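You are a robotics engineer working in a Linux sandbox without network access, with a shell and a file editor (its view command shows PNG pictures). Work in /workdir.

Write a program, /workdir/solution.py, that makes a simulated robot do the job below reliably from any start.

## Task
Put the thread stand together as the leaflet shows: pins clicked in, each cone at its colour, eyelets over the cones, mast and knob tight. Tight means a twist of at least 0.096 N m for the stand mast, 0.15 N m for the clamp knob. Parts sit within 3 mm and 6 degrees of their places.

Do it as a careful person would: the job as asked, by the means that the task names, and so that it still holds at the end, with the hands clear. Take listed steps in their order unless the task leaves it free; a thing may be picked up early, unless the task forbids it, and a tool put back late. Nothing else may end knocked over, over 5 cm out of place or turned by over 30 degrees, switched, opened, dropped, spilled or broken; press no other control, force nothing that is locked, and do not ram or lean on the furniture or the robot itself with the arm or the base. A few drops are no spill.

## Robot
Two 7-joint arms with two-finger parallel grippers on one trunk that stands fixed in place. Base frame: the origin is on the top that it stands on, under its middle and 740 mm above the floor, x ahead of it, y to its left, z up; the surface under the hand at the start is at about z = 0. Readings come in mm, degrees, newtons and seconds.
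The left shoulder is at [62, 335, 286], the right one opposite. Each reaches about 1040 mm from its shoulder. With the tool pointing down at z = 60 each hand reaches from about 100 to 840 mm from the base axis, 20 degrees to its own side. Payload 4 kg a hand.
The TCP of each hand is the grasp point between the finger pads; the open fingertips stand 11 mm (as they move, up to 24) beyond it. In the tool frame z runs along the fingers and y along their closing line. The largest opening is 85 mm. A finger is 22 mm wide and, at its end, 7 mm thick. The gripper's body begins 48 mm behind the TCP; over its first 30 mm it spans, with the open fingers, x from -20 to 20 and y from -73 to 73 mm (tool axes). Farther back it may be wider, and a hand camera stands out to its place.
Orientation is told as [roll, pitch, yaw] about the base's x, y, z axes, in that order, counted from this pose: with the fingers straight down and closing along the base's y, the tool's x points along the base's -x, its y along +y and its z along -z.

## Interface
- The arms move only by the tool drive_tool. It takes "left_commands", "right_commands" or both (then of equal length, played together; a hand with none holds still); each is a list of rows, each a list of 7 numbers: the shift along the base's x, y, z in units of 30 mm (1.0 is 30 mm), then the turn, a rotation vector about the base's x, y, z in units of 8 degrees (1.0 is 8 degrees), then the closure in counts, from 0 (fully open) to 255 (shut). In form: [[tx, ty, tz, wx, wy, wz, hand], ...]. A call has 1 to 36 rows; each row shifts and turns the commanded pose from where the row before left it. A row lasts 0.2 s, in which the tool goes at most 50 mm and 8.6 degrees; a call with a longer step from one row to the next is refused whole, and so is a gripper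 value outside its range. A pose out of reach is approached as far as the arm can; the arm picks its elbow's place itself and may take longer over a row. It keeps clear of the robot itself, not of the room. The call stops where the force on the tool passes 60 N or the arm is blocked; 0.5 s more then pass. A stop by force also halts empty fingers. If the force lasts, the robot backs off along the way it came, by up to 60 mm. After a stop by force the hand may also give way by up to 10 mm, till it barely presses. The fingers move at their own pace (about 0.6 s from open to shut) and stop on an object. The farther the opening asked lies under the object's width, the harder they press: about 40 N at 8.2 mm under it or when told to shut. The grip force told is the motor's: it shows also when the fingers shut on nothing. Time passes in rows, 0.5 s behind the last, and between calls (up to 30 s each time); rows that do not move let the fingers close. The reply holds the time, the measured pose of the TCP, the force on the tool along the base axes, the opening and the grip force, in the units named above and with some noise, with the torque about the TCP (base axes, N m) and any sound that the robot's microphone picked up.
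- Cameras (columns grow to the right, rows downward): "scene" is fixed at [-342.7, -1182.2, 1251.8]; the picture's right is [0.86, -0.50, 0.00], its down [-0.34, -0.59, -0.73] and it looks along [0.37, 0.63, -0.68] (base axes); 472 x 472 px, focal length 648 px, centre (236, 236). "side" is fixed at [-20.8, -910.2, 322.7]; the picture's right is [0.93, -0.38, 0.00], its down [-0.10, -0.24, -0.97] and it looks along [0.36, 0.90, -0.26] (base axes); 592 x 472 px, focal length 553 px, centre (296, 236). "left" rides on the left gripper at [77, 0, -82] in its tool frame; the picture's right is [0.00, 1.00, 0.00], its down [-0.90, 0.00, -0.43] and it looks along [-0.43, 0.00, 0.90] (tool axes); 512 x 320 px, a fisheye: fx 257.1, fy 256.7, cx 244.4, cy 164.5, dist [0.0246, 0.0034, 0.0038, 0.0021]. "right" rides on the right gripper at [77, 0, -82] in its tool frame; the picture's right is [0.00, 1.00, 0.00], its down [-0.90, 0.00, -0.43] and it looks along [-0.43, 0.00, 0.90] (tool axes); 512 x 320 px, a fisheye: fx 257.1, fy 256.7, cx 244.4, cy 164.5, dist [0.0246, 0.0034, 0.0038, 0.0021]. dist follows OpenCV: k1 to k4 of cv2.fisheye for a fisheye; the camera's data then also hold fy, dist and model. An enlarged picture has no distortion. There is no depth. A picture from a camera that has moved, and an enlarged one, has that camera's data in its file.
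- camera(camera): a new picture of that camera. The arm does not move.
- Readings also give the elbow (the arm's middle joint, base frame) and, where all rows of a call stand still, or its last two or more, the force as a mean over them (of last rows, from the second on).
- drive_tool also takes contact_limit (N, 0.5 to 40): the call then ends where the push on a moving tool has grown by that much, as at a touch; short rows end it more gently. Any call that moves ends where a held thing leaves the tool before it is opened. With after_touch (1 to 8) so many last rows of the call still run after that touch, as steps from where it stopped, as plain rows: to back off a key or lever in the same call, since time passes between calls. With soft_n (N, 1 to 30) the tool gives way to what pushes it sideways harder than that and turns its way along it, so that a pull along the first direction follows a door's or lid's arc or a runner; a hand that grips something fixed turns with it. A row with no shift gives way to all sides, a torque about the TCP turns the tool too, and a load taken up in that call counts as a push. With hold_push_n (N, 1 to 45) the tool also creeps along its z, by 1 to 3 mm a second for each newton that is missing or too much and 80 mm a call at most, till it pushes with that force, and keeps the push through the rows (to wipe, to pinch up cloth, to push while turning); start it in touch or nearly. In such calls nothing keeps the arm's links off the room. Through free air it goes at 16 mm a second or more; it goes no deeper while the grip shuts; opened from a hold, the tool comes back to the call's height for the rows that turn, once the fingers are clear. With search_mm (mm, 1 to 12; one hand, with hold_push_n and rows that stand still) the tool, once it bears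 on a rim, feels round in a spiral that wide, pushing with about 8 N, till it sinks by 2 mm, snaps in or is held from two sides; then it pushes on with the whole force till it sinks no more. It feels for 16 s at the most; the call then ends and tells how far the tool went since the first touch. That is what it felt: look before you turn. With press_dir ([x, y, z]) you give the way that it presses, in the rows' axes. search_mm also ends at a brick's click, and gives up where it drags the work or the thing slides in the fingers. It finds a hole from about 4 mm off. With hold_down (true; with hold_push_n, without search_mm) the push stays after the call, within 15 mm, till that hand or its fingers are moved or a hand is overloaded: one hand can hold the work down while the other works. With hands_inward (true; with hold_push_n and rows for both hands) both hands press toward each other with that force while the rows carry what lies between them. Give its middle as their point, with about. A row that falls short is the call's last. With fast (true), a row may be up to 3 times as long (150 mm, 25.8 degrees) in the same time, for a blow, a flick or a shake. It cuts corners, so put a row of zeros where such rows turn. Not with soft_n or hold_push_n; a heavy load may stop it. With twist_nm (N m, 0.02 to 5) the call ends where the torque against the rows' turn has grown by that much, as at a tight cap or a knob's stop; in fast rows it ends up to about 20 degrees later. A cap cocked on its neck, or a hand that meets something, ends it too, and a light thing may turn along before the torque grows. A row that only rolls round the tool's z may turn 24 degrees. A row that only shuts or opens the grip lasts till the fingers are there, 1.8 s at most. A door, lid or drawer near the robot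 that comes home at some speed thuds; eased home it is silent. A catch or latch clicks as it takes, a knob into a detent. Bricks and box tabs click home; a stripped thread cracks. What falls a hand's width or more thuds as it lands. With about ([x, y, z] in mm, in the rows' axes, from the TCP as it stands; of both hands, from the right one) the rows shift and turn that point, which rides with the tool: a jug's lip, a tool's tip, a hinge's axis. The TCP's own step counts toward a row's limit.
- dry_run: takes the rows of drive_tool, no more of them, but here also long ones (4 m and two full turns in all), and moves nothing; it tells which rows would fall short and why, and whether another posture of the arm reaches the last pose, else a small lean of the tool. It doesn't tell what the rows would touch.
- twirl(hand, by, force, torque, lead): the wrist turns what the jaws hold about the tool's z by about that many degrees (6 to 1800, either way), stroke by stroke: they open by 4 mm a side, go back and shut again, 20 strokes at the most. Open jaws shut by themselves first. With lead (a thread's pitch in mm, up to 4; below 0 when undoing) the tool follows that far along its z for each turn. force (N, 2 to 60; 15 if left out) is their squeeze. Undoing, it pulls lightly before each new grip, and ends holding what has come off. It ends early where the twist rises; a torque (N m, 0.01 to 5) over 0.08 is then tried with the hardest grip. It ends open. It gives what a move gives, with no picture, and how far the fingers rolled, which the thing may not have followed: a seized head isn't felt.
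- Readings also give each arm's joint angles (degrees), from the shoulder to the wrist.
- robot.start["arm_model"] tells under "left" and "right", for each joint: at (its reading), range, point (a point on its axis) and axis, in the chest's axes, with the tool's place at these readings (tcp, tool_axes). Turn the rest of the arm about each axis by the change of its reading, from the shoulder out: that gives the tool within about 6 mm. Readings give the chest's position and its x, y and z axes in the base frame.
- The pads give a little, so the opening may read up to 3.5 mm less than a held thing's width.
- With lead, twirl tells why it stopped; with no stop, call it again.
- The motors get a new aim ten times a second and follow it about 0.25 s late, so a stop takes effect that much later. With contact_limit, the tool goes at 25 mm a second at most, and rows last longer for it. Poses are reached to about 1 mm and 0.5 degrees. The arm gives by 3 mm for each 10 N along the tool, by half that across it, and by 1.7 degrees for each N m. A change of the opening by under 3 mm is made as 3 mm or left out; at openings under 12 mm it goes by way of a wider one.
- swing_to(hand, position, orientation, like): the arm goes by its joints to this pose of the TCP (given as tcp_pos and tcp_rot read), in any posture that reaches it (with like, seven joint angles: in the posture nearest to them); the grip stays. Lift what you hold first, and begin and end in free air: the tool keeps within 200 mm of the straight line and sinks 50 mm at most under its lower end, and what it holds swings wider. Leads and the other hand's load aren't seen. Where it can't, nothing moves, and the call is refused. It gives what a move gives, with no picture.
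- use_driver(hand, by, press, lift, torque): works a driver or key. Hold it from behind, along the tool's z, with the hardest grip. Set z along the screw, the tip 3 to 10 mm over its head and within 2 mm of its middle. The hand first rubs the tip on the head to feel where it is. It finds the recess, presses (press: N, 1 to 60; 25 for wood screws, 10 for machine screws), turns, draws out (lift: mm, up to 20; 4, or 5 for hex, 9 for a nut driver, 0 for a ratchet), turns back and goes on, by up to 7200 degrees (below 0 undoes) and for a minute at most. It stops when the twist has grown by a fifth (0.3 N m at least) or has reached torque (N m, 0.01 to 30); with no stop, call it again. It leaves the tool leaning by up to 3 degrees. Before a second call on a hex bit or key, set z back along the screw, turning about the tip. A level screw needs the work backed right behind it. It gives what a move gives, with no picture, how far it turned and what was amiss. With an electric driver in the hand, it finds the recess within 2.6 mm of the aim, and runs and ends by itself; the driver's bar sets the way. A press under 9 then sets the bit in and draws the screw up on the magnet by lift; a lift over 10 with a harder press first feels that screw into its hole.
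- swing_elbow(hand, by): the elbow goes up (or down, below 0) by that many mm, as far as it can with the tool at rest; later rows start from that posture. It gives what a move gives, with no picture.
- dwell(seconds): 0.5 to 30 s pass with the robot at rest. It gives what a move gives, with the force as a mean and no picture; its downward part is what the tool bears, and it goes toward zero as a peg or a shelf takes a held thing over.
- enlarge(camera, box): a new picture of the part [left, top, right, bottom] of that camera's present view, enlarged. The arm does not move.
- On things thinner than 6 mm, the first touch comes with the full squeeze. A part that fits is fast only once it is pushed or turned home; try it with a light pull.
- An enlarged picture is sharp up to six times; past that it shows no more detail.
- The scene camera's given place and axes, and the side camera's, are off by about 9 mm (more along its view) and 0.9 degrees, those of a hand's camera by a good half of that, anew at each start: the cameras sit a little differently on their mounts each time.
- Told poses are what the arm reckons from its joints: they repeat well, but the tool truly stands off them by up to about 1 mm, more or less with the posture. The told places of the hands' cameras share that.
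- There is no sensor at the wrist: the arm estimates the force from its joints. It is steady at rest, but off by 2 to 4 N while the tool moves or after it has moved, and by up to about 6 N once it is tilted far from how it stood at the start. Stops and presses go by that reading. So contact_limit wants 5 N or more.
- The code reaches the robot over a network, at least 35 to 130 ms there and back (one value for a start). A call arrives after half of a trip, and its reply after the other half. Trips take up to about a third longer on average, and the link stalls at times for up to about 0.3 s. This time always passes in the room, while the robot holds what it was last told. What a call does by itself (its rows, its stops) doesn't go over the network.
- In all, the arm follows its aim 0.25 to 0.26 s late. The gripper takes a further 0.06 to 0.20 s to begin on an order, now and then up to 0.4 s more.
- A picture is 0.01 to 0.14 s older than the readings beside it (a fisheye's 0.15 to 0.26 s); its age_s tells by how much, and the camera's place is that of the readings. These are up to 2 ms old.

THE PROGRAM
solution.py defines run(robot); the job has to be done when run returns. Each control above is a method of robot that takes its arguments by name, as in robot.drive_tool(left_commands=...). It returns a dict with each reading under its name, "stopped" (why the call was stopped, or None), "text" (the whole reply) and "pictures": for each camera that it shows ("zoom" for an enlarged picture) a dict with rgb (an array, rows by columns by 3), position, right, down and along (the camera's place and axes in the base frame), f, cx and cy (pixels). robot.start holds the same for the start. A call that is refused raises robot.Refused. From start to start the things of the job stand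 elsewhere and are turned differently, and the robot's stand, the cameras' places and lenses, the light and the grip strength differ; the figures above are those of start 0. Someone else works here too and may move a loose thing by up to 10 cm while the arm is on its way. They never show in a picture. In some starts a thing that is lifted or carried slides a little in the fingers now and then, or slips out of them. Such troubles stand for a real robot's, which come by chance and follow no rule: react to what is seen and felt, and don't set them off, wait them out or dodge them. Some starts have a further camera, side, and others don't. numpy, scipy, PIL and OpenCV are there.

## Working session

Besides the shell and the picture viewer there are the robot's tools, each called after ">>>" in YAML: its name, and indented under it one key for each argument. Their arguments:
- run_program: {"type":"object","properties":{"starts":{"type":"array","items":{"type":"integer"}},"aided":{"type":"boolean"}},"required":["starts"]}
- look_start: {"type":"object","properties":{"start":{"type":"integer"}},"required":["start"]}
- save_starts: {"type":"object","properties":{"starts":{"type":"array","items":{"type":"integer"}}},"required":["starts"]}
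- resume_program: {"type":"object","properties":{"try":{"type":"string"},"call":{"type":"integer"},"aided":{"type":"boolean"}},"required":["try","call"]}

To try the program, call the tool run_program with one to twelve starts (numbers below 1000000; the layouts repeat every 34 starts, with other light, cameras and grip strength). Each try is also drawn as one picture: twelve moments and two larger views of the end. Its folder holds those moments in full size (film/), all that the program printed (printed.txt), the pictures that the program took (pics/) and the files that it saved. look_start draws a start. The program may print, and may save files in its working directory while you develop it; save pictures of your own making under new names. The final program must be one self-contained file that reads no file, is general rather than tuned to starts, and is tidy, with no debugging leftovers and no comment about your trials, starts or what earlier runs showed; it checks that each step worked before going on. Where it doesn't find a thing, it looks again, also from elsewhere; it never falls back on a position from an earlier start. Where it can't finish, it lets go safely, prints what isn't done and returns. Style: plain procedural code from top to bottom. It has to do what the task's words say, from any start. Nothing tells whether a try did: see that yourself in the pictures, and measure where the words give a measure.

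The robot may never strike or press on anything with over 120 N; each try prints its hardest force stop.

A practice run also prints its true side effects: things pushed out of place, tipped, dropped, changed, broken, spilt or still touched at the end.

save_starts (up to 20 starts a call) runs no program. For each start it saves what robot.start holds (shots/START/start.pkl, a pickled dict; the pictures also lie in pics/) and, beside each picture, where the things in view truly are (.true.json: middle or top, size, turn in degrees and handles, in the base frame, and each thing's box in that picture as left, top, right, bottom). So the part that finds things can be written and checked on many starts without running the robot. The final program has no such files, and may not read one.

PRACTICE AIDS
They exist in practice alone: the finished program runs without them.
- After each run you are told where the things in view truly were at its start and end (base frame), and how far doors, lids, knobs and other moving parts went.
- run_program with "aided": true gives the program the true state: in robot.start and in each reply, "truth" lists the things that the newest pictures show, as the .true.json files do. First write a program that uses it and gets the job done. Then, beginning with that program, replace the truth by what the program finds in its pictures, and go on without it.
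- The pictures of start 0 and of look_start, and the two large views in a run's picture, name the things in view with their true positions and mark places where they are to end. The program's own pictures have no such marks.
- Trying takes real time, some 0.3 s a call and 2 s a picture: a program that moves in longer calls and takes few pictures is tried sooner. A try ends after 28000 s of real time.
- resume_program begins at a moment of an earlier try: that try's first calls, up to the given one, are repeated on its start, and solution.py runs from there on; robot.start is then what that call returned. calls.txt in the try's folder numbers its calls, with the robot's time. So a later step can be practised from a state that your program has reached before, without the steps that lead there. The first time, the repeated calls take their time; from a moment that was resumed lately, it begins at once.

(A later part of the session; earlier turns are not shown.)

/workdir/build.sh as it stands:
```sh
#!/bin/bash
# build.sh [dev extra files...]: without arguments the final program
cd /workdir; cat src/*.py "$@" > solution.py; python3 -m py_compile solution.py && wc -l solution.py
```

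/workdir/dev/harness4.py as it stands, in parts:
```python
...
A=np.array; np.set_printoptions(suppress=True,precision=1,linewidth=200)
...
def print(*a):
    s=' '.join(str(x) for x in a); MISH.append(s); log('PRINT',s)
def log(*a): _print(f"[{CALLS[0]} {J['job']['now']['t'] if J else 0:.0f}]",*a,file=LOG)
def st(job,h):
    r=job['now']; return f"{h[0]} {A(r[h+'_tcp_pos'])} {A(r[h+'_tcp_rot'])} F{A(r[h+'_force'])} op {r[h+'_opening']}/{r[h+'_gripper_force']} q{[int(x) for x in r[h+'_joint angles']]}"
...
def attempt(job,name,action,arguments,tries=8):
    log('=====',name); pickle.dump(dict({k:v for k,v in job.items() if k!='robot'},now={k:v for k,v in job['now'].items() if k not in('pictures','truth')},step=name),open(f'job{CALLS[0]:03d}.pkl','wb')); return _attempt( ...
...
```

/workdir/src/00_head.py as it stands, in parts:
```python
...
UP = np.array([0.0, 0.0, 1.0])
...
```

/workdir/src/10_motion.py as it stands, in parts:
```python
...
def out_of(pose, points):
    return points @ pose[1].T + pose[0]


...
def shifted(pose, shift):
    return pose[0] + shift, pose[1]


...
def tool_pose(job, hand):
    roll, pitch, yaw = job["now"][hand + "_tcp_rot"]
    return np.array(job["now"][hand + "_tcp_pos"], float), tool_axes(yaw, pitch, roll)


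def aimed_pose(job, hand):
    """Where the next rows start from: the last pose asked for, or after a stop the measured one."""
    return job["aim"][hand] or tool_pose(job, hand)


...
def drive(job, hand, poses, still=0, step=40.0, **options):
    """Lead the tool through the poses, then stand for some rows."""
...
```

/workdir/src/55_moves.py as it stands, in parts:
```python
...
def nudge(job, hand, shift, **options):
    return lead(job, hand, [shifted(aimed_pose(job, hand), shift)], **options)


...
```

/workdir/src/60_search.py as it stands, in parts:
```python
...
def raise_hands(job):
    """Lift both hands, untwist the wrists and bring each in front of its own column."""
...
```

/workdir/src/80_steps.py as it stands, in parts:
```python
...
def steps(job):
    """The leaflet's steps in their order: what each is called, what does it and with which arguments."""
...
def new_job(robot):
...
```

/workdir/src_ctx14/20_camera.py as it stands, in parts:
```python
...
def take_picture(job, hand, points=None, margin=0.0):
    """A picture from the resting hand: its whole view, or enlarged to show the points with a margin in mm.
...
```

>>> run_program:
  starts: [39,73,141,175,152,153,154,155,156,157]

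```text
start 39: the program ran to its end; ended at 1779 s after 854 calls; force stops 0; side effects: none; picture: runs/049_start39/film.png
truly, at the start (base frame, mm): stand base middle [383.0, 5.0, 17.0], turned -179.0 degrees; felt pad middle [-91.0, 32.0, 5.0], turned 95.0 degrees; cone insert middle [501.0, 120.0, 22.0], turned 148.0 degrees; thread cone middle [839.0, -94.0, 54.0], turned 162.0 degrees; felt pad middle [187.0, -336.0, 5.0], turned 149.0 degrees; cone insert middle [759.0, 14.0, 22.0], turned -119.0 degrees; thread cone middle [632.0, -133.0, 54.0], turned -170.0 degrees; felt pad middle [250.0, 149.0, 5.0], turned 118.0 degrees; cone insert middle [473.0, 185.0, 22.0], turned -3.0 degrees; thread cone middle [652.0, 15.0, 54.0], turned -66.0 degrees; felt pad middle [158.0, 247.0, 5.0], turned -150.0 degrees; cone insert middle [722.0, 222.0, 22.0], turned 127.0 degrees; thread cone middle [720.0, -96.0, 54.0], turned -69.0 degrees; guide bar middle [450.0, -114.0, 5.0], turned -180.0 degrees; spool pin middle [240.0, -145.0, 56.0], turned -90.0 degrees; spool pin middle [195.0, -145.0, 56.0], turned -90.0 degrees
truly, at the end (base frame, mm): stand base middle [383.0, 5.0, 17.0], turned -179.0 degrees; felt pad middle [343.0, 18.0, 25.0], turned -129.0 degrees; cone insert middle [423.0, 20.0, 51.0], turned -180.0 degrees; thread cone middle [503.0, 24.0, 83.0], turned 148.0 degrees; felt pad middle [263.0, 16.0, 25.0], turned -135.0 degrees; thread cone middle [423.0, 20.0, 83.0], turned -140.0 degrees; felt pad middle [503.0, 22.0, 25.0], turned 73.0 degrees; cone insert middle [503.0, 23.0, 51.0], turned 1.0 degrees; thread cone middle [344.0, 19.0, 83.0], turned -64.0 degrees; felt pad middle [423.0, 21.0, 25.0], turned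 -117.0 degrees; cone insert middle [343.0, 18.0, 51.0], turned 117.0 degrees; thread cone middle [262.0, 16.0, 83.0], turned -37.0 degrees; guide bar middle [384.0, -12.0, 225.0], turned -179.0 degrees; spool pin middle [503.0, 22.0, 55.0], turned -59.0 degrees; spool pin middle [423.0, 20.0, 55.0], turned -44.0 degrees; spool pin middle [343.0, 18.0, 55.0], turned -59.0 degrees
the red cone: the red cone is not where it was; the knob: the right hand has no clear way real 2987

start 73: the program ran to its end; ended at 2208 s after 1022 calls; force stops 0; side effects: none; picture: runs/049_start73/film.png
truly, at the start (base frame, mm): stand base middle [383.0, 5.0, 17.0], turned -179.0 degrees; felt pad middle [-91.0, 32.0, 5.0], turned 95.0 degrees; cone insert middle [501.0, 120.0, 22.0], turned 148.0 degrees; thread cone middle [839.0, -94.0, 54.0], turned 162.0 degrees; felt pad middle [186.0, -336.0, 5.0], turned 149.0 degrees; cone insert middle [759.0, 14.0, 22.0], turned -119.0 degrees; thread cone middle [632.0, -133.0, 54.0], turned -170.0 degrees; felt pad middle [250.0, 149.0, 5.0], turned 118.0 degrees; cone insert middle [473.0, 185.0, 22.0], turned -3.0 degrees; thread cone middle [652.0, 15.0, 54.0], turned -66.0 degrees; felt pad middle [158.0, 247.0, 5.0], turned -150.0 degrees; cone insert middle [722.0, 222.0, 22.0], turned 127.0 degrees; thread cone middle [720.0, -96.0, 54.0], turned -69.0 degrees; guide bar middle [450.0, -114.0, 5.0], turned 180.0 degrees; spool pin middle [240.0, -145.0, 56.0], turned -90.0 degrees; spool pin middle [195.0, -145.0, 56.0], turned -90.0 degrees
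truly, at the end (base frame, mm): stand base middle [383.0, 5.0, 17.0], turned -179.0 degrees; felt pad middle [343.0, 19.0, 25.0], turned -129.0 degrees; cone insert middle [423.0, 20.0, 51.0], turned -179.0 degrees; thread cone middle [503.0, 22.0, 83.0], turned 149.0 degrees; felt pad middle [263.0, 17.0, 25.0], turned -138.0 degrees; cone insert middle [263.0, 16.0, 51.0], turned 121.0 degrees; thread cone middle [423.0, 19.0, 83.0], turned -160.0 degrees; felt pad middle [503.0, 22.0, 25.0], turned 74.0 degrees; cone insert middle [503.0, 22.0, 51.0], turned -1.0 degrees; thread cone middle [343.0, 18.0, 83.0], turned -65.0 degrees; felt pad middle [423.0, 21.0, 25.0], turned -115.0 degrees; cone insert middle [343.0, 19.0, 51.0], turned 115.0 degrees; thread cone middle [262.0, 16.0, 83.0], turned -37.0 degrees; guide bar middle [383.0, -12.0, 225.0], turned -178.0 degrees; spool pin middle [503.0, 22.0, 55.0], turned -58.0 degrees; spool pin middle [423.0, 20.0, 55.0], turned -43.0 degrees
the pad at the green mark: the pad slipped out of the right hand; the pad at the yellow mark: the pad slipped out of the left hand; the pad at the yellow mark: the pad slipped out of the left hand; the green cone: the green cone slipped out of the right hand; the knob: the right hand has no clear way real 3894

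start 141: the simulator could not run this start; take another

start 175: the simulator could not run this start; take another

start 152: the program ran to its end; ended at 1446 s after 708 calls; force stops 0; side effects: none; picture: runs/049_start152/film.png
truly, at the start (base frame, mm): stand base middle [328.0, 81.0, 17.0], turned -86.0 degrees; felt pad middle [187.0, -26.0, 5.0], turned -5.0 degrees; cone insert middle [480.0, 587.0, 22.0], turned 159.0 degrees; thread cone middle [289.0, 574.0, 54.0], turned -72.0 degrees; felt pad middle [400.0, -313.0, 5.0], turned -92.0 degrees; cone insert middle [184.0, 281.0, 22.0], turned 5.0 degrees; thread cone middle [469.0, 353.0, 54.0], turned 28.0 degrees; felt pad middle [573.0, -193.0, 5.0], turned 59.0 degrees; cone insert middle [160.0, 73.0, 22.0], turned -68.0 degrees; thread cone middle [221.0, 364.0, 54.0], turned -117.0 degrees; felt pad middle [285.0, -302.0, 5.0], turned -168.0 degrees; cone insert middle [638.0, 391.0, 22.0], turned 100.0 degrees; thread cone middle [420.0, 453.0, 54.0], turned 4.0 degrees; guide bar middle [469.0, 163.0, 5.0], turned -96.0 degrees; spool pin middle [495.0, -110.0, 56.0], turned 0.0 degrees; spool pin middle [495.0, -155.0, 56.0], turned 0.0 degrees
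truly, at the end (base frame, mm): stand base middle [328.0, 81.0, 17.0], turned -86.0 degrees; felt pad middle [312.0, 120.0, 25.0], turned 14.0 degrees; cone insert middle [322.0, -39.0, 51.0], turned -170.0 degrees; thread cone middle [306.0, 200.0, 83.0], turned -143.0 degrees; felt pad middle [307.0, 200.0, 25.0], turned -86.0 degrees; cone insert middle [317.0, 41.0, 51.0], turned 39.0 degrees; thread cone middle [311.0, 120.0, 83.0], turned -26.0 degrees; felt pad middle [323.0, -39.0, 25.0], turned 122.0 degrees; cone insert middle [312.0, 121.0, 51.0], turned -80.0 degrees; thread cone middle [316.0, 41.0, 83.0], turned 172.0 degrees; felt pad middle [318.0, 40.0, 25.0], turned -150.0 degrees; cone insert middle [307.0, 200.0, 51.0], turned 45.0 degrees; thread cone middle [322.0, -40.0, 83.0], turned -67.0 degrees; guide bar middle [345.0, 82.0, 225.0], turned -86.0 degrees; spool pin middle [307.0, 200.0, 55.0], turned -26.0 degrees; spool pin middle [312.0, 120.0, 55.0], turned -26.0 degrees
the insert at the red mark: the insert is not where it was real 2834

start 153: the program ran to its end; ended at 1328 s after 677 calls; force stops 0; side effects: none; picture: runs/049_start153/film.png
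truly, at the start (base frame, mm): stand base middle [319.0, 59.0, 17.0], turned -92.0 degrees; felt pad middle [172.0, 10.0, 5.0], turned 95.0 degrees; cone insert middle [478.0, 275.0, 22.0], turned -111.0 degrees; thread cone middle [287.0, 613.0, 54.0], turned 138.0 degrees; felt pad middle [395.0, -372.0, 5.0], turned -145.0 degrees; cone insert middle [398.0, 496.0, 22.0], turned -140.0 degrees; thread cone middle [353.0, 314.0, 54.0], turned 73.0 degrees; felt pad middle [612.0, -218.0, 5.0], turned -25.0 degrees; cone insert middle [212.0, 477.0, 22.0], turned 45.0 degrees; thread cone middle [339.0, 412.0, 54.0], turned 7.0 degrees; felt pad middle [416.0, -168.0, 5.0], turned -43.0 degrees; cone insert middle [119.0, 239.0, 22.0], turned -1.0 degrees; thread cone middle [473.0, 421.0, 54.0], turned 22.0 degrees; guide bar middle [477.0, 89.0, 5.0], turned -97.0 degrees; spool pin middle [495.0, -110.0, 56.0], turned 0.0 degrees; spool pin middle [495.0, -155.0, 56.0], turned 0.0 degrees
truly, at the end (base frame, mm): stand base middle [319.0, 59.0, 17.0], turned -92.0 degrees; felt pad middle [301.0, -60.0, 25.0], turned 109.0 degrees; cone insert middle [309.0, 179.0, 51.0], turned 158.0 degrees; thread cone middle [309.0, 179.0, 83.0], turned 76.0 degrees; felt pad middle [303.0, 20.0, 25.0], turned -70.0 degrees; cone insert middle [306.0, 100.0, 51.0], turned 67.0 degrees; thread cone middle [305.0, 100.0, 83.0], turned 41.0 degrees; felt pad middle [307.0, 100.0, 25.0], turned 77.0 degrees; cone insert middle [304.0, 20.0, 51.0], turned -62.0 degrees; thread cone middle [303.0, 19.0, 83.0], turned -70.0 degrees; felt pad middle [309.0, 180.0, 25.0], turned 2.0 degrees; cone insert middle [301.0, -60.0, 51.0], turned 72.0 degrees; thread cone middle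 [301.0, -60.0, 83.0], turned -55.0 degrees; guide bar middle [336.0, 58.0, 225.0], turned -92.0 degrees; spool pin middle [309.0, 179.0, 55.0], turned -32.0 degrees; spool pin middle [306.0, 99.0, 55.0], turned -32.0 degrees
 real 2384

start 154: the program ran to its end; ended at 1556 s after 769 calls; force stops 0; side effects: none; picture: runs/049_start154/film.png
truly, at the start (base frame, mm): stand base middle [274.0, -15.0, 17.0], turned 121.0 degrees; felt pad middle [308.0, -268.0, 5.0], turned 10.0 degrees; cone insert middle [344.0, 361.0, 22.0], turned 110.0 degrees; thread cone middle [558.0, 415.0, 54.0], turned 67.0 degrees; felt pad middle [581.0, -368.0, 5.0], turned -36.0 degrees; cone insert middle [391.0, 250.0, 22.0], turned -105.0 degrees; thread cone middle [468.0, 185.0, 54.0], turned 147.0 degrees; felt pad middle [404.0, -309.0, 5.0], turned 61.0 degrees; cone insert middle [255.0, 226.0, 22.0], turned -37.0 degrees; thread cone middle [345.0, 450.0, 54.0], turned -33.0 degrees; felt pad middle [366.0, -420.0, 5.0], turned 119.0 degrees; cone insert middle [589.0, 301.0, 22.0], turned -138.0 degrees; thread cone middle [470.0, 366.0, 54.0], turned -89.0 degrees; guide bar middle [483.0, -29.0, 5.0], turned -90.0 degrees; spool pin middle [495.0, -210.0, 56.0], turned 0.0 degrees; spool pin middle [495.0, -255.0, 56.0], turned 0.0 degrees
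truly, at the end (base frame, mm): stand base middle [274.0, -15.0, 17.0], turned 121.0 degrees; felt pad middle [266.0, 27.0, 25.0], turned 23.0 degrees; cone insert middle [225.0, 96.0, 51.0], turned 111.0 degrees; thread cone middle [347.0, -111.0, 83.0], turned -7.0 degrees; felt pad middle [224.0, 96.0, 25.0], turned 160.0 degrees; cone insert middle [307.0, -42.0, 51.0], turned -164.0 degrees; thread cone middle [307.0, -43.0, 83.0], turned 103.0 degrees; felt pad middle [347.0, -111.0, 25.0], turned 134.0 degrees; cone insert middle [266.0, 27.0, 51.0], turned -22.0 degrees; thread cone middle [266.0, 27.0, 83.0], turned -122.0 degrees; felt pad middle [307.0, -42.0, 25.0], turned -151.0 degrees; cone insert middle [347.0, -111.0, 51.0], turned 177.0 degrees; thread cone middle [225.0, 95.0, 83.0], turned -148.0 degrees; guide bar middle [259.0, -23.0, 225.0], turned 121.0 degrees; spool pin middle [348.0, -110.0, 55.0], turned -59.0 degrees; spool pin middle [306.0, -42.0, 55.0], turned -44.0 degrees
the blue cone: the blue cone is not where it was; the knob: no hand gets to its place at the base; the knob: the guide bar is 1.5 degrees askew real 2807

start 155: the program ran to its end; ended at 1513 s after 747 calls; force stops 0; side effects: none; picture: runs/049_start155/film.png
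truly, at the start (base frame, mm): stand base middle [292.0, 83.0, 17.0], turned -89.0 degrees; felt pad middle [389.0, -409.0, 5.0], turned 151.0 degrees; cone insert middle [172.0, 58.0, 22.0], turned -122.0 degrees; thread cone middle [295.0, 467.0, 54.0], turned 79.0 degrees; felt pad middle [105.0, -196.0, 5.0], turned -129.0 degrees; cone insert middle [380.0, 479.0, 22.0], turned -23.0 degrees; thread cone middle [410.0, 279.0, 54.0], turned 6.0 degrees; felt pad middle [343.0, -161.0, 5.0], turned 22.0 degrees; cone insert middle [132.0, 247.0, 22.0], turned -28.0 degrees; thread cone middle [159.0, 493.0, 54.0], turned 180.0 degrees; felt pad middle [532.0, -341.0, 5.0], turned 103.0 degrees; cone insert middle [433.0, 412.0, 22.0], turned 100.0 degrees; thread cone middle [324.0, 325.0, 54.0], turned -25.0 degrees; guide bar middle [414.0, 100.0, 5.0], turned -90.0 degrees; spool pin middle [445.0, -110.0, 56.0], turned 0.0 degrees; spool pin middle [445.0, -155.0, 56.0], turned 0.0 degrees
truly, at the end (base frame, mm): stand base middle [292.0, 83.0, 17.0], turned -89.0 degrees; felt pad middle [279.0, 43.0, 25.0], turned -148.0 degrees; cone insert middle [279.0, 43.0, 51.0], turned -121.0 degrees; thread cone middle [275.0, 201.0, 83.0], turned 21.0 degrees; felt pad middle [281.0, -37.0, 25.0], turned -141.0 degrees; cone insert middle [278.0, 122.0, 51.0], turned -127.0 degrees; thread cone middle [277.0, 122.0, 83.0], turned -38.0 degrees; felt pad middle [278.0, 122.0, 25.0], turned 8.0 degrees; cone insert middle [281.0, -38.0, 51.0], turned 48.0 degrees; thread cone middle [279.0, 43.0, 83.0], turned 61.0 degrees; felt pad middle [276.0, 203.0, 25.0], turned 177.0 degrees; cone insert middle [276.0, 202.0, 51.0], turned 57.0 degrees; thread cone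 middle [280.0, -37.0, 83.0], turned -84.0 degrees; guide bar middle [308.0, 83.0, 225.0], turned -89.0 degrees; spool pin middle [276.0, 202.0, 55.0], turned 61.0 degrees; spool pin middle [277.0, 122.0, 55.0], turned -29.0 degrees
the pad at the green mark: the pad slipped out of the left hand; the pad at the yellow mark: the pad slipped out of the right hand real 2884

start 156: the program ran to its end; ended at 1484 s after 772 calls; force stops 0; side effects: none; picture: runs/049_start156/film.png
truly, at the start (base frame, mm): stand base middle [285.0, 30.0, 17.0], turned -90.0 degrees; felt pad middle [526.0, -304.0, 5.0], turned 41.0 degrees; cone insert middle [513.0, 443.0, 22.0], turned -11.0 degrees; thread cone middle [368.0, 459.0, 54.0], turned 88.0 degrees; felt pad middle [376.0, -262.0, 5.0], turned 81.0 degrees; cone insert middle [166.0, 345.0, 22.0], turned 66.0 degrees; thread cone middle [413.0, 249.0, 54.0], turned 170.0 degrees; felt pad middle [282.0, -318.0, 5.0], turned -153.0 degrees; cone insert middle [86.0, 47.0, 22.0], turned 21.0 degrees; thread cone middle [289.0, 378.0, 54.0], turned -5.0 degrees; felt pad middle [170.0, -178.0, 5.0], turned 133.0 degrees; cone insert middle [146.0, -47.0, 22.0], turned -28.0 degrees; thread cone middle [486.0, 337.0, 54.0], turned 108.0 degrees; guide bar middle [401.0, 38.0, 5.0], turned -89.0 degrees; spool pin middle [445.0, -160.0, 56.0], turned 0.0 degrees; spool pin middle [445.0, -205.0, 56.0], turned 0.0 degrees
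truly, at the end (base frame, mm): stand base middle [286.0, 30.0, 17.0], turned -90.0 degrees; felt pad middle [271.0, 150.0, 25.0], turned 101.0 degrees; cone insert middle [272.0, 150.0, 51.0], turned -100.0 degrees; thread cone middle [271.0, 150.0, 83.0], turned 13.0 degrees; felt pad middle [272.0, 70.0, 25.0], turned 139.0 degrees; cone insert middle [272.0, -10.0, 51.0], turned 157.0 degrees; thread cone middle [271.0, 70.0, 83.0], turned 125.0 degrees; felt pad middle [272.0, -90.0, 25.0], turned -140.0 degrees; cone insert middle [272.0, -89.0, 51.0], turned -55.0 degrees; thread cone middle [271.0, -9.0, 83.0], turned -80.0 degrees; felt pad middle [272.0, -10.0, 25.0], turned 163.0 degrees; cone insert middle [272.0, 70.0, 51.0], turned -27.0 degrees; thread cone middle [271.0, -90.0, 83.0], turned 108.0 degrees; guide bar middle [302.0, 30.0, 225.0], turned -89.0 degrees; spool pin middle [271.0, 150.0, 55.0], turned -30.0 degrees; spool pin middle [271.0, 70.0, 55.0], turned -30.0 degrees
the knob: the knob is not where it was real 2770

start 157: the program ran to its end; ended at 1450 s after 739 calls; force stops 0; side effects: none; picture: runs/049_start157/film.png
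truly, at the start (base frame, mm): stand base middle [334.0, -60.0, 17.0], turned -89.0 degrees; felt pad middle [314.0, -390.0, 5.0], turned -82.0 degrees; cone insert middle [118.0, -16.0, 22.0], turned 35.0 degrees; thread cone middle [598.0, 334.0, 54.0], turned -131.0 degrees; felt pad middle [98.0, -217.0, 5.0], turned 16.0 degrees; cone insert middle [620.0, 250.0, 22.0], turned -102.0 degrees; thread cone middle [459.0, 144.0, 54.0], turned 21.0 degrees; felt pad middle [220.0, -247.0, 5.0], turned 16.0 degrees; cone insert middle [488.0, 214.0, 22.0], turned 90.0 degrees; thread cone middle [308.0, 249.0, 54.0], turned 38.0 degrees; felt pad middle [203.0, -469.0, 5.0], turned 93.0 degrees; cone insert middle [171.0, -93.0, 22.0], turned -31.0 degrees; thread cone middle [323.0, 154.0, 54.0], turned 9.0 degrees; guide bar middle [469.0, -83.0, 5.0], turned -86.0 degrees; spool pin middle [495.0, -260.0, 56.0], turned 0.0 degrees; spool pin middle [495.0, -305.0, 56.0], turned 0.0 degrees
truly, at the end (base frame, mm): stand base middle [334.0, -60.0, 17.0], turned -89.0 degrees; felt pad middle [319.0, -21.0, 25.0], turned -6.0 degrees; cone insert middle [322.0, -180.0, 51.0], turned 96.0 degrees; thread cone middle [318.0, 58.0, 83.0], turned -175.0 degrees; felt pad middle [323.0, -180.0, 25.0], turned -116.0 degrees; cone insert middle [319.0, 59.0, 51.0], turned -115.0 degrees; thread cone middle [319.0, -22.0, 83.0], turned -8.0 degrees; felt pad middle [319.0, 59.0, 25.0], turned 64.0 degrees; cone insert middle [319.0, -21.0, 51.0], turned 106.0 degrees; thread cone middle [321.0, -101.0, 83.0], turned 24.0 degrees; felt pad middle [321.0, -100.0, 25.0], turned -160.0 degrees; cone insert middle [321.0, -100.0, 51.0], turned -16.0 degrees; thread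 cone middle [322.0, -180.0, 83.0], turned 10.0 degrees; guide bar middle [351.0, -61.0, 225.0], turned -88.0 degrees; spool pin middle [318.0, 59.0, 55.0], turned -29.0 degrees; spool pin middle [320.0, -21.0, 55.0], turned -44.0 degrees
the pad at the blue mark: the fingers did not get hold of the pad real 2781
```

```bash
cd /workdir; ls runs | grep ^049; for s in 141 175; do ls runs/049_start$s 2>/dev/null | head -8; tail -3 runs/049_start$s/log.txt 2>/dev/null | cut -c1-200; done; free -g; nproc; cat dev/E; cp -r src src_ctx15
```

```text
049_start152
049_start153
049_start154
049_start155
049_start156
049_start157
049_start39
049_start73
               total        used        free      shared  buff/cache   available
Mem:               3           0           3           0           0           3
Swap:              0           0           0
2
#!/bin/bash
# compact event log
grep -E "DROP|MAKE WAY|SHOVE|PRINT|FAILED|found|PUT DOWN|Trace|Error" runs/$1/log.txt | sed -E 's/ +/ /g; s/PRINT //; s/the //g' | cut -c1-${W:-110} | awk '{k=$0; sub(/^\[[0-9 ]*\] */,"",k); if(k==p||k==q){n++}else{if(n)print "   +"n; n=0; print $0}; q=p; p=k} END{if(n)print "   +"n}'
```

View /workdir/runs/049_start73/film.png

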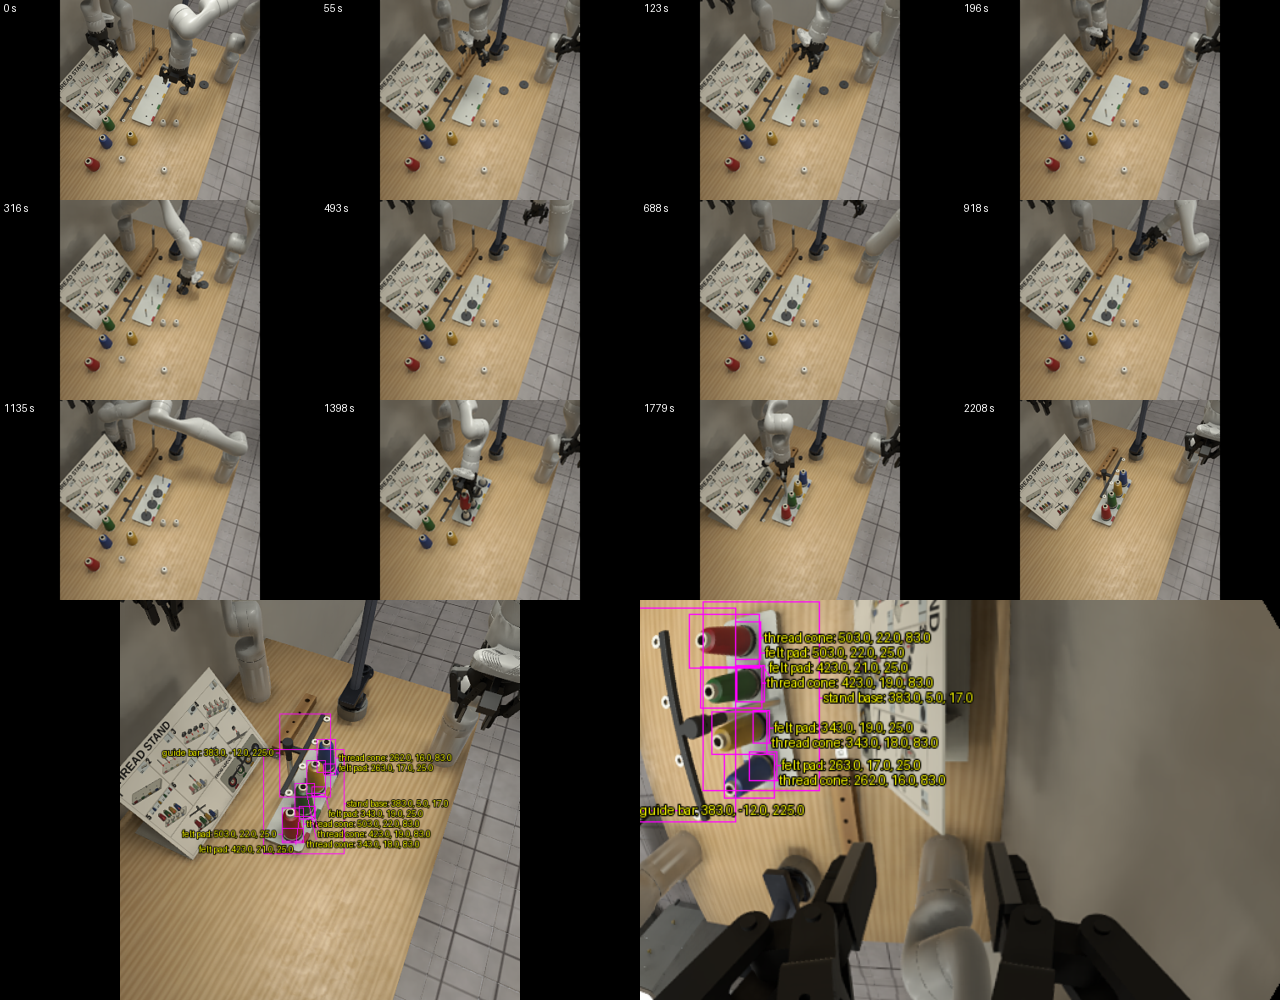

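```bash
cd /workdir && ls runs/049_start39 | grep -vE "^(o[0-9]|held|free|view|job)"; python3 - <<'EOF'
import glob,re,numpy as np
out={}
for f in sorted(glob.glob('/workdir/runs/04[59]_*/log.txt')+glob.glob('/workdir/runs/037_*/log.txt')):
    step='';pitch=0;L=open(f).read().split('\n')
    for i,l in enumerate(L):
        if '=====' in l: step=l.split('===== ')[1]
        m=re.search(r'PICK .* yaw,pitch \[ *(\S+) +(\S+?) *\]',l)
        if m: pitch=float(m[2])
        m=re.search(r'free (\w+) .*tilt (\S+) d \[ *(\S+) +(\S+) +(\S+?) *\] share (\S+)',l)
        if m and i+1<len(L) and '=====' in L[i+1]:
            out.setdefault(m[1],[]).append((np.hypot(float(m[3]),float(m[4])),float(m[5]),float(m[2]),float(m[6]),pitch,f.split('/')[-2],step))
for k,v in out.items():
    a=np.array([x[:4] for x in v]); print(k,len(v),'xy pct',np.percentile(a[:,0],[50,90,99,100]).round(1),'z',np.percentile(a[:,1],[0,50,100]).round(1),'tilt',np.percentile(a[:,2],[50,90,100]).round(1))
    for x in sorted(v,reverse=True)[:6]: print('    ',*[round(y,2) if isinstance(y,float) else y for y in x])
EOF
```

```text
calls.txt
film
film.png
log.txt
pics
printed.txt
solution.py
pad 108 xy pct [0.6 0.9 1.2 1.3] z [0. 0. 0.] tilt [0. 0. 0.]
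     1.32 0.0 0.0 0.9 -10.0 045_start150 the pad at the blue mark
     1.21 0.0 0.0 0.86 -0.0 037_start101 the pad at the blue mark
     1.17 0.0 0.0 0.84 -10.0 037_start111 the pad at the blue mark
     1.14 0.0 0.0 0.97 -0.0 045_start149 the pad at the blue mark
     1.14 0.0 0.0 0.89 -0.0 045_start143 the pad at the green mark
     1.03 0.0 0.0 0.94 -0.0 045_start143 the pad at the red mark
insert 108 xy pct [0.8 1.1 1.5 1.7] z [0. 0. 0.] tilt [0. 0. 0.]
     1.66 0.0 0.0 0.98 10.0 037_start102 the insert at the blue mark
     1.51 0.0 0.0 1.0 -0.0 037_start106 the insert at the yellow mark
     1.41 0.0 0.0 0.96 -25.0 049_start156 the insert at the blue mark
     1.36 0.0 0.0 1.0 -0.0 049_start154 the insert at the blue mark
     1.32 0.0 0.0 1.0 -0.0 045_start149 the insert at the red mark
     1.28 0.0 0.0 1.0 -0.0 049_start152 the insert at the red mark
cone 108 xy pct [0.5 0.9 1.1 1.2] z [0. 0. 2.] tilt [0.  0.1 0.3]
     1.22 0.0 0.0 0.89 -0.0 049_start73 the green cone
     1.12 0.0 0.0 0.9 -0.0 037_start111 the red cone
     1.0 1.6 0.2 0.82 -0.0 037_start105 the blue cone
     1.0 0.0 0.0 0.94 10.0 049_start73 the blue cone
     0.99 0.0 0.0 0.9 -0.0 045_start149 the green cone
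     0.99 0.0 0.0 0.82 -20.0 037_start104 the yellow cone
```

```bash
cd /workdir && awk '/===== the red cone/,/===== the green cone/' runs/049_start39/log.txt | grep -v "dry_r" | cut -c1-200 | tail -22; awk '/===== the knob/,/===== clearing/' runs/049_start39/log.txt | grep -v "dry_r" | cut -c1-220 | tail -30
```

```text
[599 1064] fit cone [838.8 -94.    0. ] 0.0 d [0. 0. 0.] share 0.38
[599 1064] PRINT the red cone: the red cone is not where it was
[599 1064] FIND AGAIN red cone
[608 1081] SPOTF red cone (array([838.9, -94.2,   0. ]), 0, 0) 0.91 cpu 3
[608 1081]   found red cone table [838.9 -94.2   0. ] 0
[608 1081] plan red cone seat 60.0 right cpu 1
[611 1091]    swing r [ 378.9 -213.7  430.2] [   0.2   -0.2 -160.2] F[ 0.8  1.  -0.2] op 85.2/0.0 q[14, 4, -5, 79, 0, 96, 0] []
[611 1091] PICK red cone right [838.9 -94.2   0. ] yaw,pitch [-165.   25.]
[614 1096] fit cone [838.5 -93.8   0. ] 0.0 d [-0.4  0.4  0. ] share 0.96
[615 1101]    drive r [834.8 -94.6  88.9] [  -0.2   25.1 -164.7] F[0.6 0.2 1. ] op 68.4/0.2 q[17, 64, 1, 43, -1, 46, -1] []
[616 1101] fit cone [838.7 -94.1   0. ] 0.0 d [ 0.2 -0.4  0. ] share 0.87
[617 1104]    drive r [835.  -95.1  77.3] [  -0.2   25.1 -164.7] F[-0.3  0.1 -0.7] op 68.4/0.1 q[17, 65, 1, 44, -1, 45, -1] []
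[622 1110] held red cone [-28.2  -0.1  70.2] d [ 0.7 -0.1 -0.5] tilt 0.1 share 0.92 
[622 1110]   picked r [835.  -95.2 171.5] [  -0.2   25.1 -164.7] F[ 0.1  0.2 -2.2] op 46.0/37.5 q[17, 60, 1, 36, -1, 57, -1]
[625 1115] fit base [383.5  21.5  -0.1] -178.7 d [1.  1.2 0. ] share 1.00
[626 1115] held red cone [-28.2  -0.1  70.2] d [ 0. -0.  0.] tilt 0.3 share 0.97 
[627 1116]   over [503.4  24.1 104.7]
[629 1121]    drive r [499.5  23.8 171.8] [  -0.1   25.3 -178.6] F[-0.6  0.7 -0.6] op 46.0/37.8 q[60, 31, 17, 97, 14, 34, -55] []
[630 1125]    drive r [499.8  24.1 105. ] [  -0.2   25.4 -178.7] F[-0.7 -0.7  3.1] op 46.0/37.6 q[61, 38, 19, 101, 14, 24, -59] []
[631 1126]    drive r [499.1  24.4 104.7] [  -0.1   25.4 -178.7] F[-0.3  0.1  0.6] op 46.0/37.7 q[61, 38, 19, 101, 14, 24, -59] []
[634 1130] free cone [503.2  24.8  28.7] -178.7 tilt 0.0 d [-0.2  0.7  0. ] share 0.83
[634 1130] ===== the green cone
[787 1486] plan knob seat 124.2 left cpu 1
[787 1486] PICK knob left [ 71.6 -82.4   0. ] yaw,pitch [135.  -0.]
[790 1493] fit knob [ 71.1 -82.9   0. ] 0.0 d [-0.5 -0.5  0. ] share 0.80
[791 1498]    drive l [ 72.2 -82.4  39.3] [  0.    0.3 134.8] F[-1.1  0.8  2.5] op 48.0/0.0 q[80, 38, -11, 112, 14, 30, -56] []
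[794 1500] fit knob [ 70.5 -82.2   0. ] 0.0 d [-0.6  0.8  0. ] share 0.78
[795 1503]    drive l [ 70.6 -82.5  27.2] [  0.2   0.  135.2] F[-1.   0.5  1.3] op 48.0/0.0 q[80, 39, -10, 112, 14, 28, -56] []
[799 1508] held knob [ 0.4  0.2 26.3] d [ 0.7  0.2 -0.9] tilt 0.2 share 1.00 
[799 1508]   picked l [ 71.  -81.9 122.5] [ -0.2   0.  135.2] F[0.2 0.6 0.4] op 25.6/38.1 q[77, 28, -14, 108, 10, 44, -53]
[802 1513] fit base [383.2  19.1   0. ] -178.4 d [-0.1 -0.1  0. ] share 0.95
[803 1513] held knob [ 0.7  0.3 26.8] d [0.3 0.1 0.4] tilt 0.2 share 0.94 
[805 1516] fit ring [383.6 -36.1 242. ] 0.0 d [-1.2  0.7  0. ] share 1.00
[806 1517]   over [383.6 -36.1 242. ]
[810 1523]    drive l [383.2 -35.6 264.2] [  0.1   0.2 136.6] F[ 1.  -0.2  1.3] op 25.6/37.7 q[42, 26, -9, 80, 4, 73, -8] ["stopped in row 11 (left hand): the force on the tool changed by as much as was asked; the comman
[811 1524]    drive l [383.3 -35.8 264.2] [  0.1   0.2 136.6] F[-0.1  0.8  2.3] op 25.6/37.8 q[42, 26, -9, 80, 4, 73, -8] ["stopped in row 6 (left hand): the force on the tool changed by as much as was asked; the command
[812 1528] PRINT the knob: the right hand has no clear way
[820 1538] fit base [383.1  19.8  -0. ] -178.7 d [-0.1  0.7  0. ] share 0.95
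[821 1544]    drive r [385.1 -36.8 263.1] [   0.     0.1 -135.2] F[1.5 0.6 0.6] op 47.6/0.1 q[34, 20, -10, 90, 4, 69, 0] []
[828 1557] fit base [382.7  19.1   0.1] -178.6 d [-0.4 -0.8  0. ] share 0.86
[829 1561]    drive l [296.5   3.3 239. ] [  0.  -40.1   0.8] F[-1.3  0.2  2.3] op 36.4/0.0 q[57, 17, -31, 118, 58, 62, 54] []
[831 1564]    drive l [296.5   3.2 238.8] [  0.  -40.1   1.3] F[-1.5 -0.1  1.9] op 13.7/0.1 q[57, 17, -31, 118, 58, 63, 54] []
[832 1572]    twirl r [384.5 -37.1 262.9] [  0.    0.2 124.6] F[-0.4  0.3  0.6] op 38.4/0.1 q[48, 19, 8, 90, -2, 69, -94] ['fingers rolled: 100.0', 'strokes: 2']
[834 1639]    twirl r [384.1 -36.5 261. ] [  0.5   1.  113.1] F[1.3 0.7 1.2] op 38.4/0.1 q[47, 20, 6, 90, -1, 70, -107] ['fingers rolled: 900.0', 'strokes: 6']
[836 1708]    twirl r [384.2 -36.8 259. ] [  1.1   1.2 115. ] F[-0.5 -0.4 -0.9] op 38.4/0.1 q[46, 20, 5, 89, -1, 70, -105] ['fingers rolled: 900.0', 'strokes: 6']
[838 1752]    twirl r [384.8 -36.4 257.8] [   0.8   -0.7 -168.8] F[ 0.9  1.5 -0.8] op 38.4/0.1 q[35, 21, -9, 89, 4, 70, -34] ['fingers rolled: 270.0', 'strokes: 5', 'stopped: the twist at the wrist rose to the torque ask
[841 1756]    drive r [384.8 -36.4 257.8] [   0.8   -0.7 -168.8] F[ 1.   1.3 -0.8] op 38.4/0.0 q[35, 21, -9, 89, 4, 70, -34] []
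[847 1771] fit base [383.1  19.4  -0.1] -178.7 d [0.3 0.4 0. ] share 0.89
[848 1771] free bar [384.5 -37.6 220.2] -179.3 tilt 0.0 d [ 0.1 -1.   0. ] share 0.94
[848 1771] free bar [384.6 -37.6 220.3] -179.3 tilt 0.3 d [ 0.1 -0.  -1.1] share 0.82
[848 1771] BAR askew -0.63 []
[848 1771] ===== clearing the hands
```

```bash
cd /workdir && cat > dev/x16.py <<'EOF'

_lg=let_go
def T(tag):
    ts=[t for t in J['truth'] if t['centre'][2]>15 and any(k in t['name'] for k in('cone','pin','base','felt'))]
    log('TRUTH',tag,[(t['name'],list(t['centre']),t['tilt']) for t in ts if np.hypot(*(A(t['centre'][:2])-J['at'][:2]))<12 or 'base' in t['name']])
def let_go(job,hand,thing,seat):
    if 'cone' in thing['kind']:
        J['at']=out_of(job['base']['pose'],seat); take_picture(job,hand); T('before')
        ax=tool_pose(job,hand)[1][:,1]
        nudge(job,hand,0.7*UP,step=1.0,still=2)
        for s in (1,-1):
            for k in range(7 if s>0 else 13):
                r=drive(job,hand,[shifted(aimed_pose(job,hand),s*1.0*ax)],still=3); 
                log('SIDE',s,k,st(job,hand)[:70])
                if k in(3,6,9,12): take_picture(job,hand); T(f'{s} {k}')
    _lg(job,hand,thing,seat)
    if 'cone' in thing['kind']: take_picture(job,hand); T('released')
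def dev_run(robot):
    job=new_job(robot); raise_hands(job); attempt(job,'look',survey,[0],1); w=steps(job)
    for k in (0,4,8,12): attempt(job,*w[k])
EOF
./build.sh dev/harness4.py dev/x16.py
```

```text
2313 solution.py
```

>>> run_program:
  starts: [153]
  aided: true

```text
start 153: the program ran to its end; ended at 375 s after 251 calls; force stops 0; side effects: none; picture: runs/050_start153/film.png
truly, at the start (base frame, mm): stand base middle [319.0, 59.0, 17.0], turned -92.0 degrees; felt pad middle [172.0, 10.0, 5.0], turned 95.0 degrees; cone insert middle [478.0, 275.0, 22.0], turned -111.0 degrees; thread cone middle [287.0, 613.0, 54.0], turned 138.0 degrees; felt pad middle [395.0, -372.0, 5.0], turned -145.0 degrees; cone insert middle [398.0, 496.0, 22.0], turned -140.0 degrees; thread cone middle [353.0, 314.0, 54.0], turned 73.0 degrees; felt pad middle [612.0, -218.0, 5.0], turned -25.0 degrees; cone insert middle [212.0, 477.0, 22.0], turned 45.0 degrees; thread cone middle [339.0, 412.0, 54.0], turned 7.0 degrees; felt pad middle [416.0, -168.0, 5.0], turned -43.0 degrees; cone insert middle [119.0, 239.0, 22.0], turned -1.0 degrees; thread cone middle [473.0, 421.0, 54.0], turned 22.0 degrees; guide bar middle [477.0, 89.0, 5.0], turned -97.0 degrees; spool pin middle [495.0, -110.0, 56.0], turned 0.0 degrees; spool pin middle [495.0, -155.0, 56.0], turned 0.0 degrees
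truly, at the end (base frame, mm): stand base middle [319.0, 59.0, 17.0], turned -92.0 degrees; felt pad middle [172.0, 10.0, 5.0], turned 95.0 degrees; cone insert middle [309.0, 180.0, 51.0], turned 177.0 degrees; thread cone middle [310.0, 181.0, 83.0], turned 76.0 degrees; felt pad middle [395.0, -372.0, 5.0], turned -145.0 degrees; cone insert middle [398.0, 496.0, 22.0], turned -140.0 degrees; thread cone middle [353.0, 314.0, 54.0], turned 73.0 degrees; felt pad middle [309.0, 180.0, 25.0], turned 77.0 degrees; cone insert middle [212.0, 477.0, 22.0], turned 45.0 degrees; thread cone middle [339.0, 412.0, 54.0], turned 7.0 degrees; felt pad middle [416.0, -168.0, 5.0], turned -43.0 degrees; cone insert middle [119.0, 239.0, 22.0], turned -1.0 degrees; thread cone middle [473.0, 421.0, 54.0], turned 22.0 degrees; guide bar middle [477.0, 89.0, 5.0], turned -97.0 degrees; spool pin middle [309.0, 180.0, 55.0], turned -31.0 degrees; spool pin middle [495.0, -155.0, 56.0], turned 0.0 degrees
 real 372
```

```bash
cd /workdir && grep -E "SIDE|TRUTH" runs/050_start153/log.txt | sed -E 's/np.float64//g; s/ +/ /g' | cut -c1-260
```

```text
[219 341] TRUTH before [('stand base', [319.0, 59.0, 17.0], 0), ('cone insert', [309.0, 180.0, 51.0], 0), ('thread cone', [308.0, 179.0, 83.0], 0), ('felt pad', [309.0, 180.0, 25.0], 0), ('spool pin', [309.0, 180.0, 55.0], 1)]
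[221 344] SIDE 1 0 l [307.2 178.6 102.7] [ -0.2 0.7 148.1] F[ 0.3 1.2 -0.3] op 46.8/42
[222 345] SIDE 1 1 l [306.7 178. 102.2] [ -0.3 0.7 148.1] F[ 1.2 1.9 -0.2] op 46.8/43
[223 346] SIDE 1 2 l [306.2 177.4 103. ] [ -0.3 0.7 148.1] F[ 1.3 2. -0.7] op 46.8/42
[224 348] SIDE 1 3 l [306. 177. 103.] [ -0.5 0.7 148.1] F[2. 2.8 0.1] op 46.8/42.7 q[1
[225 348] TRUTH 1 3 [('stand base', [319.0, 59.0, 17.0], 0), ('cone insert', [308.0, 178.0, 51.0], 1), ('thread cone', [307.0, 177.0, 84.0], 0), ('felt pad', [309.0, 179.0, 25.0], 0), ('spool pin', [308.0, 178.0, 55.0], 1)]
[226 349] SIDE 1 4 l [305.8 176.7 103.3] [ -0.5 0.7 148. ] F[ 2.3 3.1 -0.2] op 46.8/42
[227 350] SIDE 1 5 l [305.6 175.7 103.5] [ -0.7 0.6 148. ] F[2.7 4.1 0.5] op 46.8/43.0 
[228 352] SIDE 1 6 l [305.1 175.4 103.8] [ -0.8 0.7 148.1] F[2.9 4.4 0.3] op 46.8/43.0 
[229 352] TRUTH 1 6 [('stand base', [319.0, 59.0, 17.0], 0), ('cone insert', [307.0, 176.0, 52.0], 2), ('thread cone', [306.0, 175.0, 85.0], 1), ('felt pad', [308.0, 179.0, 24.0], 0), ('spool pin', [307.0, 177.0, 55.0], 4)]
[230 353] SIDE -1 0 l [305.3 175.5 103.3] [ -0.7 0.8 148. ] F[2.6 3.6 0.3] op 46.8/42.2 
[231 355] SIDE -1 1 l [305.6 175.9 103.2] [ -0.5 0.7 148.1] F[2.1 2. 0.3] op 46.8/43.1 
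[232 356] SIDE -1 2 l [305.7 176.3 102.9] [ -0.3 0.7 148.1] F[ 1.5 0.8 -0.3] op 46.8/42
[233 357] SIDE -1 3 l [306.5 177.1 102.6] [ -0.2 0.7 148.1] F[ 1.1 0.9 -0.5] op 46.8/43
[234 357] TRUTH -1 3 [('stand base', [319.0, 59.0, 17.0], 0), ('cone insert', [308.0, 178.0, 51.0], 0), ('thread cone', [307.0, 177.0, 83.0], 0), ('felt pad', [308.0, 179.0, 25.0], 0), ('spool pin', [308.0, 178.0, 55.0], 2)]
[235 359] SIDE -1 4 l [307. 178.2 102.3] [ -0.2 0.7 148.1] F[ 0.6 0.3 -0.7] op 46.8/42
[236 360] SIDE -1 5 l [307.7 178.9 103. ] [ -0.2 0.7 148.1] F[ 0.5 0.8 -0.8] op 46.8/43
[237 361] SIDE -1 6 l [307.7 179. 103. ] [ -0.2 0.7 148.1] F[ 0.5 0.8 -0.8] op 46.8/41
[238 361] TRUTH -1 6 [('stand base', [319.0, 59.0, 17.0], 0), ('cone insert', [308.0, 178.0, 51.0], 0), ('thread cone', [308.0, 179.0, 84.0], 0), ('felt pad', [308.0, 179.0, 25.0], 0), ('spool pin', [308.0, 178.0, 55.0], 1)]
[239 363] SIDE -1 7 l [308.3 179.8 102.7] [ -0.2 0.7 148.1] F[ 0.2 0.1 -0.3] op 46.8/42
[240 364] SIDE -1 8 l [308.9 180.5 102.6] [ -0.2 0.7 148.1] F[-0.1 0.3 -1. ] op 46.8/42
[241 366] SIDE -1 9 l [309.4 181.1 103.2] [ -0.1 0.7 148.1] F[-0.2 0.2 -0.8] op 46.8/42
[242 366] TRUTH -1 9 [('stand base', [319.0, 59.0, 17.0], 0), ('cone insert', [309.0, 180.0, 51.0], 0), ('thread cone', [310.0, 181.0, 84.0], 0), ('felt pad', [308.0, 179.0, 25.0], 0), ('spool pin', [309.0, 179.0, 55.0], 0)]
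[243 367] SIDE -1 10 l [309.6 182.2 102.7] [ 0.1 0.6 148.1] F[-1.5 -0.6 -0.2] op 46.8/42
[244 368] SIDE -1 11 l [309.9 182.4 102.6] [ 0.1 0.7 148. ] F[-1.9 -1.2 0.1] op 46.8/43
[245 370] SIDE -1 12 l [310.4 183. 103.5] [ 0.2 0.6 148. ] F[-2. -1.4 0.4] op 46.8/43
[246 370] TRUTH -1 12 [('stand base', [319.0, 59.0, 17.0], 0), ('cone insert', [310.0, 181.0, 51.0], 2), ('thread cone', [311.0, 183.0, 84.0], 1), ('felt pad', [309.0, 179.0, 25.0], 0), ('spool pin', [310.0, 181.0, 55.0], 3)]
[250 375] TRUTH released [('stand base', [319.0, 59.0, 17.0], 0), ('cone insert', [309.0, 180.0, 51.0], 0), ('thread cone', [310.0, 181.0, 83.0], 0), ('felt pad', [309.0, 180.0, 25.0], 0), ('spool pin', [309.0, 180.0, 55.0], 1)]
```

```bash
cd /workdir; for s in 73 152 154 155 156 157; do echo "== $s"; W=130 dev/E 049_start$s; done; awk '/===== the pad at the blue/,/===== the insert at the red/' runs/049_start157/log.txt | grep -v dry_r | cut -c1-170 | head -14; grep -h "BAR askew" runs/049*/log.txt | cut -c1-40
```

```text
== 73
[258 373] pad at green mark: pad slipped out of right hand
[275 406] found pad table [157.7 246.6 0. ] 0
[364 591] found pad table [-91.2 32.3 0. ] 0
[383 664] pad at yellow mark: pad slipped out of left hand
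[414 753] found pad table [-90.6 30.5 0. ] 0
   +1
[462 883] found pad table [-89.8 29.8 0. ] 0
[558 1082] found pad table [ 186.5 -335.9 0. ] 0
[763 1444] green cone: green cone slipped out of right hand
[777 1472] found green cone table [ 604.6 -134.9 0. ] 0
[985 2118] knob: right hand has no clear way
== 152
[373 586] insert at red mark: insert is not where it was
[382 600] found insert table [480.3 678.6 0. ] 0
== 154
[576 923] blue cone: blue cone is not where it was
[597 962] found blue cone table [446.4 309.1 0. ] 0
[708 1266] knob: no hand gets to its place at base
[740 1480] knob: guide bar is 1.5 degrees askew
== 155
[264 414] pad at green mark: pad slipped out of left hand
[275 433] found pad table [ 344.2 -161.3 0. ] 0
[328 530] pad at yellow mark: pad slipped out of right hand
[337 544] found pad table [ 389.5 -409.6 0. ] 0
== 156
[672 1158] knob: knob is not where it was
[681 1171] found knob table [ 299.1 -474.5 0. ] 0
[692 1192] PUT DOWN right
[713 1227] found knob table [ 444.1 -501.5 0. ] 0
== 157
[331 513] pad at blue mark: fingers did not get hold of pad
[345 542] found pad table [ 97.1 -216.9 0. ] 0
[316 480] ===== the pad at the blue mark
[316 480] plan pad seat 57.2 left cpu 1
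[318 487] PICK pad left [  98.1 -216.3    0. ] yaw,pitch [-150.   -5.]
[321 495] fit pad [  97.2 -216.8    0. ] 0.0 d [-1.  -0.5  0. ] share 0.94
[322 500]    drive l [  99.5 -215.4   37.8] [   0.    -4.7 -150.1] F[-0.7 -0.1  0.5] op 73.6/0.1 q[81, 48, -3, 86, -2, 43, -111] []
[324 501] fit pad [  96.9 -216.9    0. ] 0.0 d [-0.3 -0.1  0. ] share 0.98
[325 503]    drive l [  98.6 -216.    24.7] [   0.    -4.7 -150.1] F[0.7 0.8 0.4] op 73.6/0.0 q[81, 49, -3, 86, -2, 42, -111] []
[329 510]   ease 3 53.6 0.7
[331 513] PRINT the pad at the blue mark: the fingers did not get hold of the pad
[331 513] FIND AGAIN pad
[339 531]    swing r [ 379.7 -213.6  430.4] [  -0.1    0.  -159.9] F[ 0.7 -0.2 -0.3] op 85.2/0.1 q[16, 3, -4, 79, 0, 96, 0] []
[345 542] SPOTF pad (array([  97.1, -216.9,    0. ]), 0, 0) 0.94 cpu 4
[345 542]   found pad table [  97.1 -216.9    0. ] 0
[345 542] plan pad seat 83.3 right cpu 1
[657 1194] BAR askew -0.72 []
[704 1436] BAR askew 0.09 []
[628 1088] BAR askew 0.44 []
[673 1318] BAR askew 0.09 []
[682 1220] BAR askew -0.14 []
[740 1480] BAR askew 1.47 []
[765 1547] BAR askew -0.35 []
[686 1243] BAR askew 0.27 []
[741 1502] BAR askew 0.09 []
[661 1137] BAR askew -0.17 []
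[766 1473] BAR askew 0.65 []
[685 1198] BAR askew -0.28 []
[733 1441] BAR askew 0.96 []
[787 1486] BAR askew -0.48 []
[848 1771] BAR askew -0.63 []
[935 1878] BAR askew -0.07 []
[1016 2199] BAR askew 0.79 []
```

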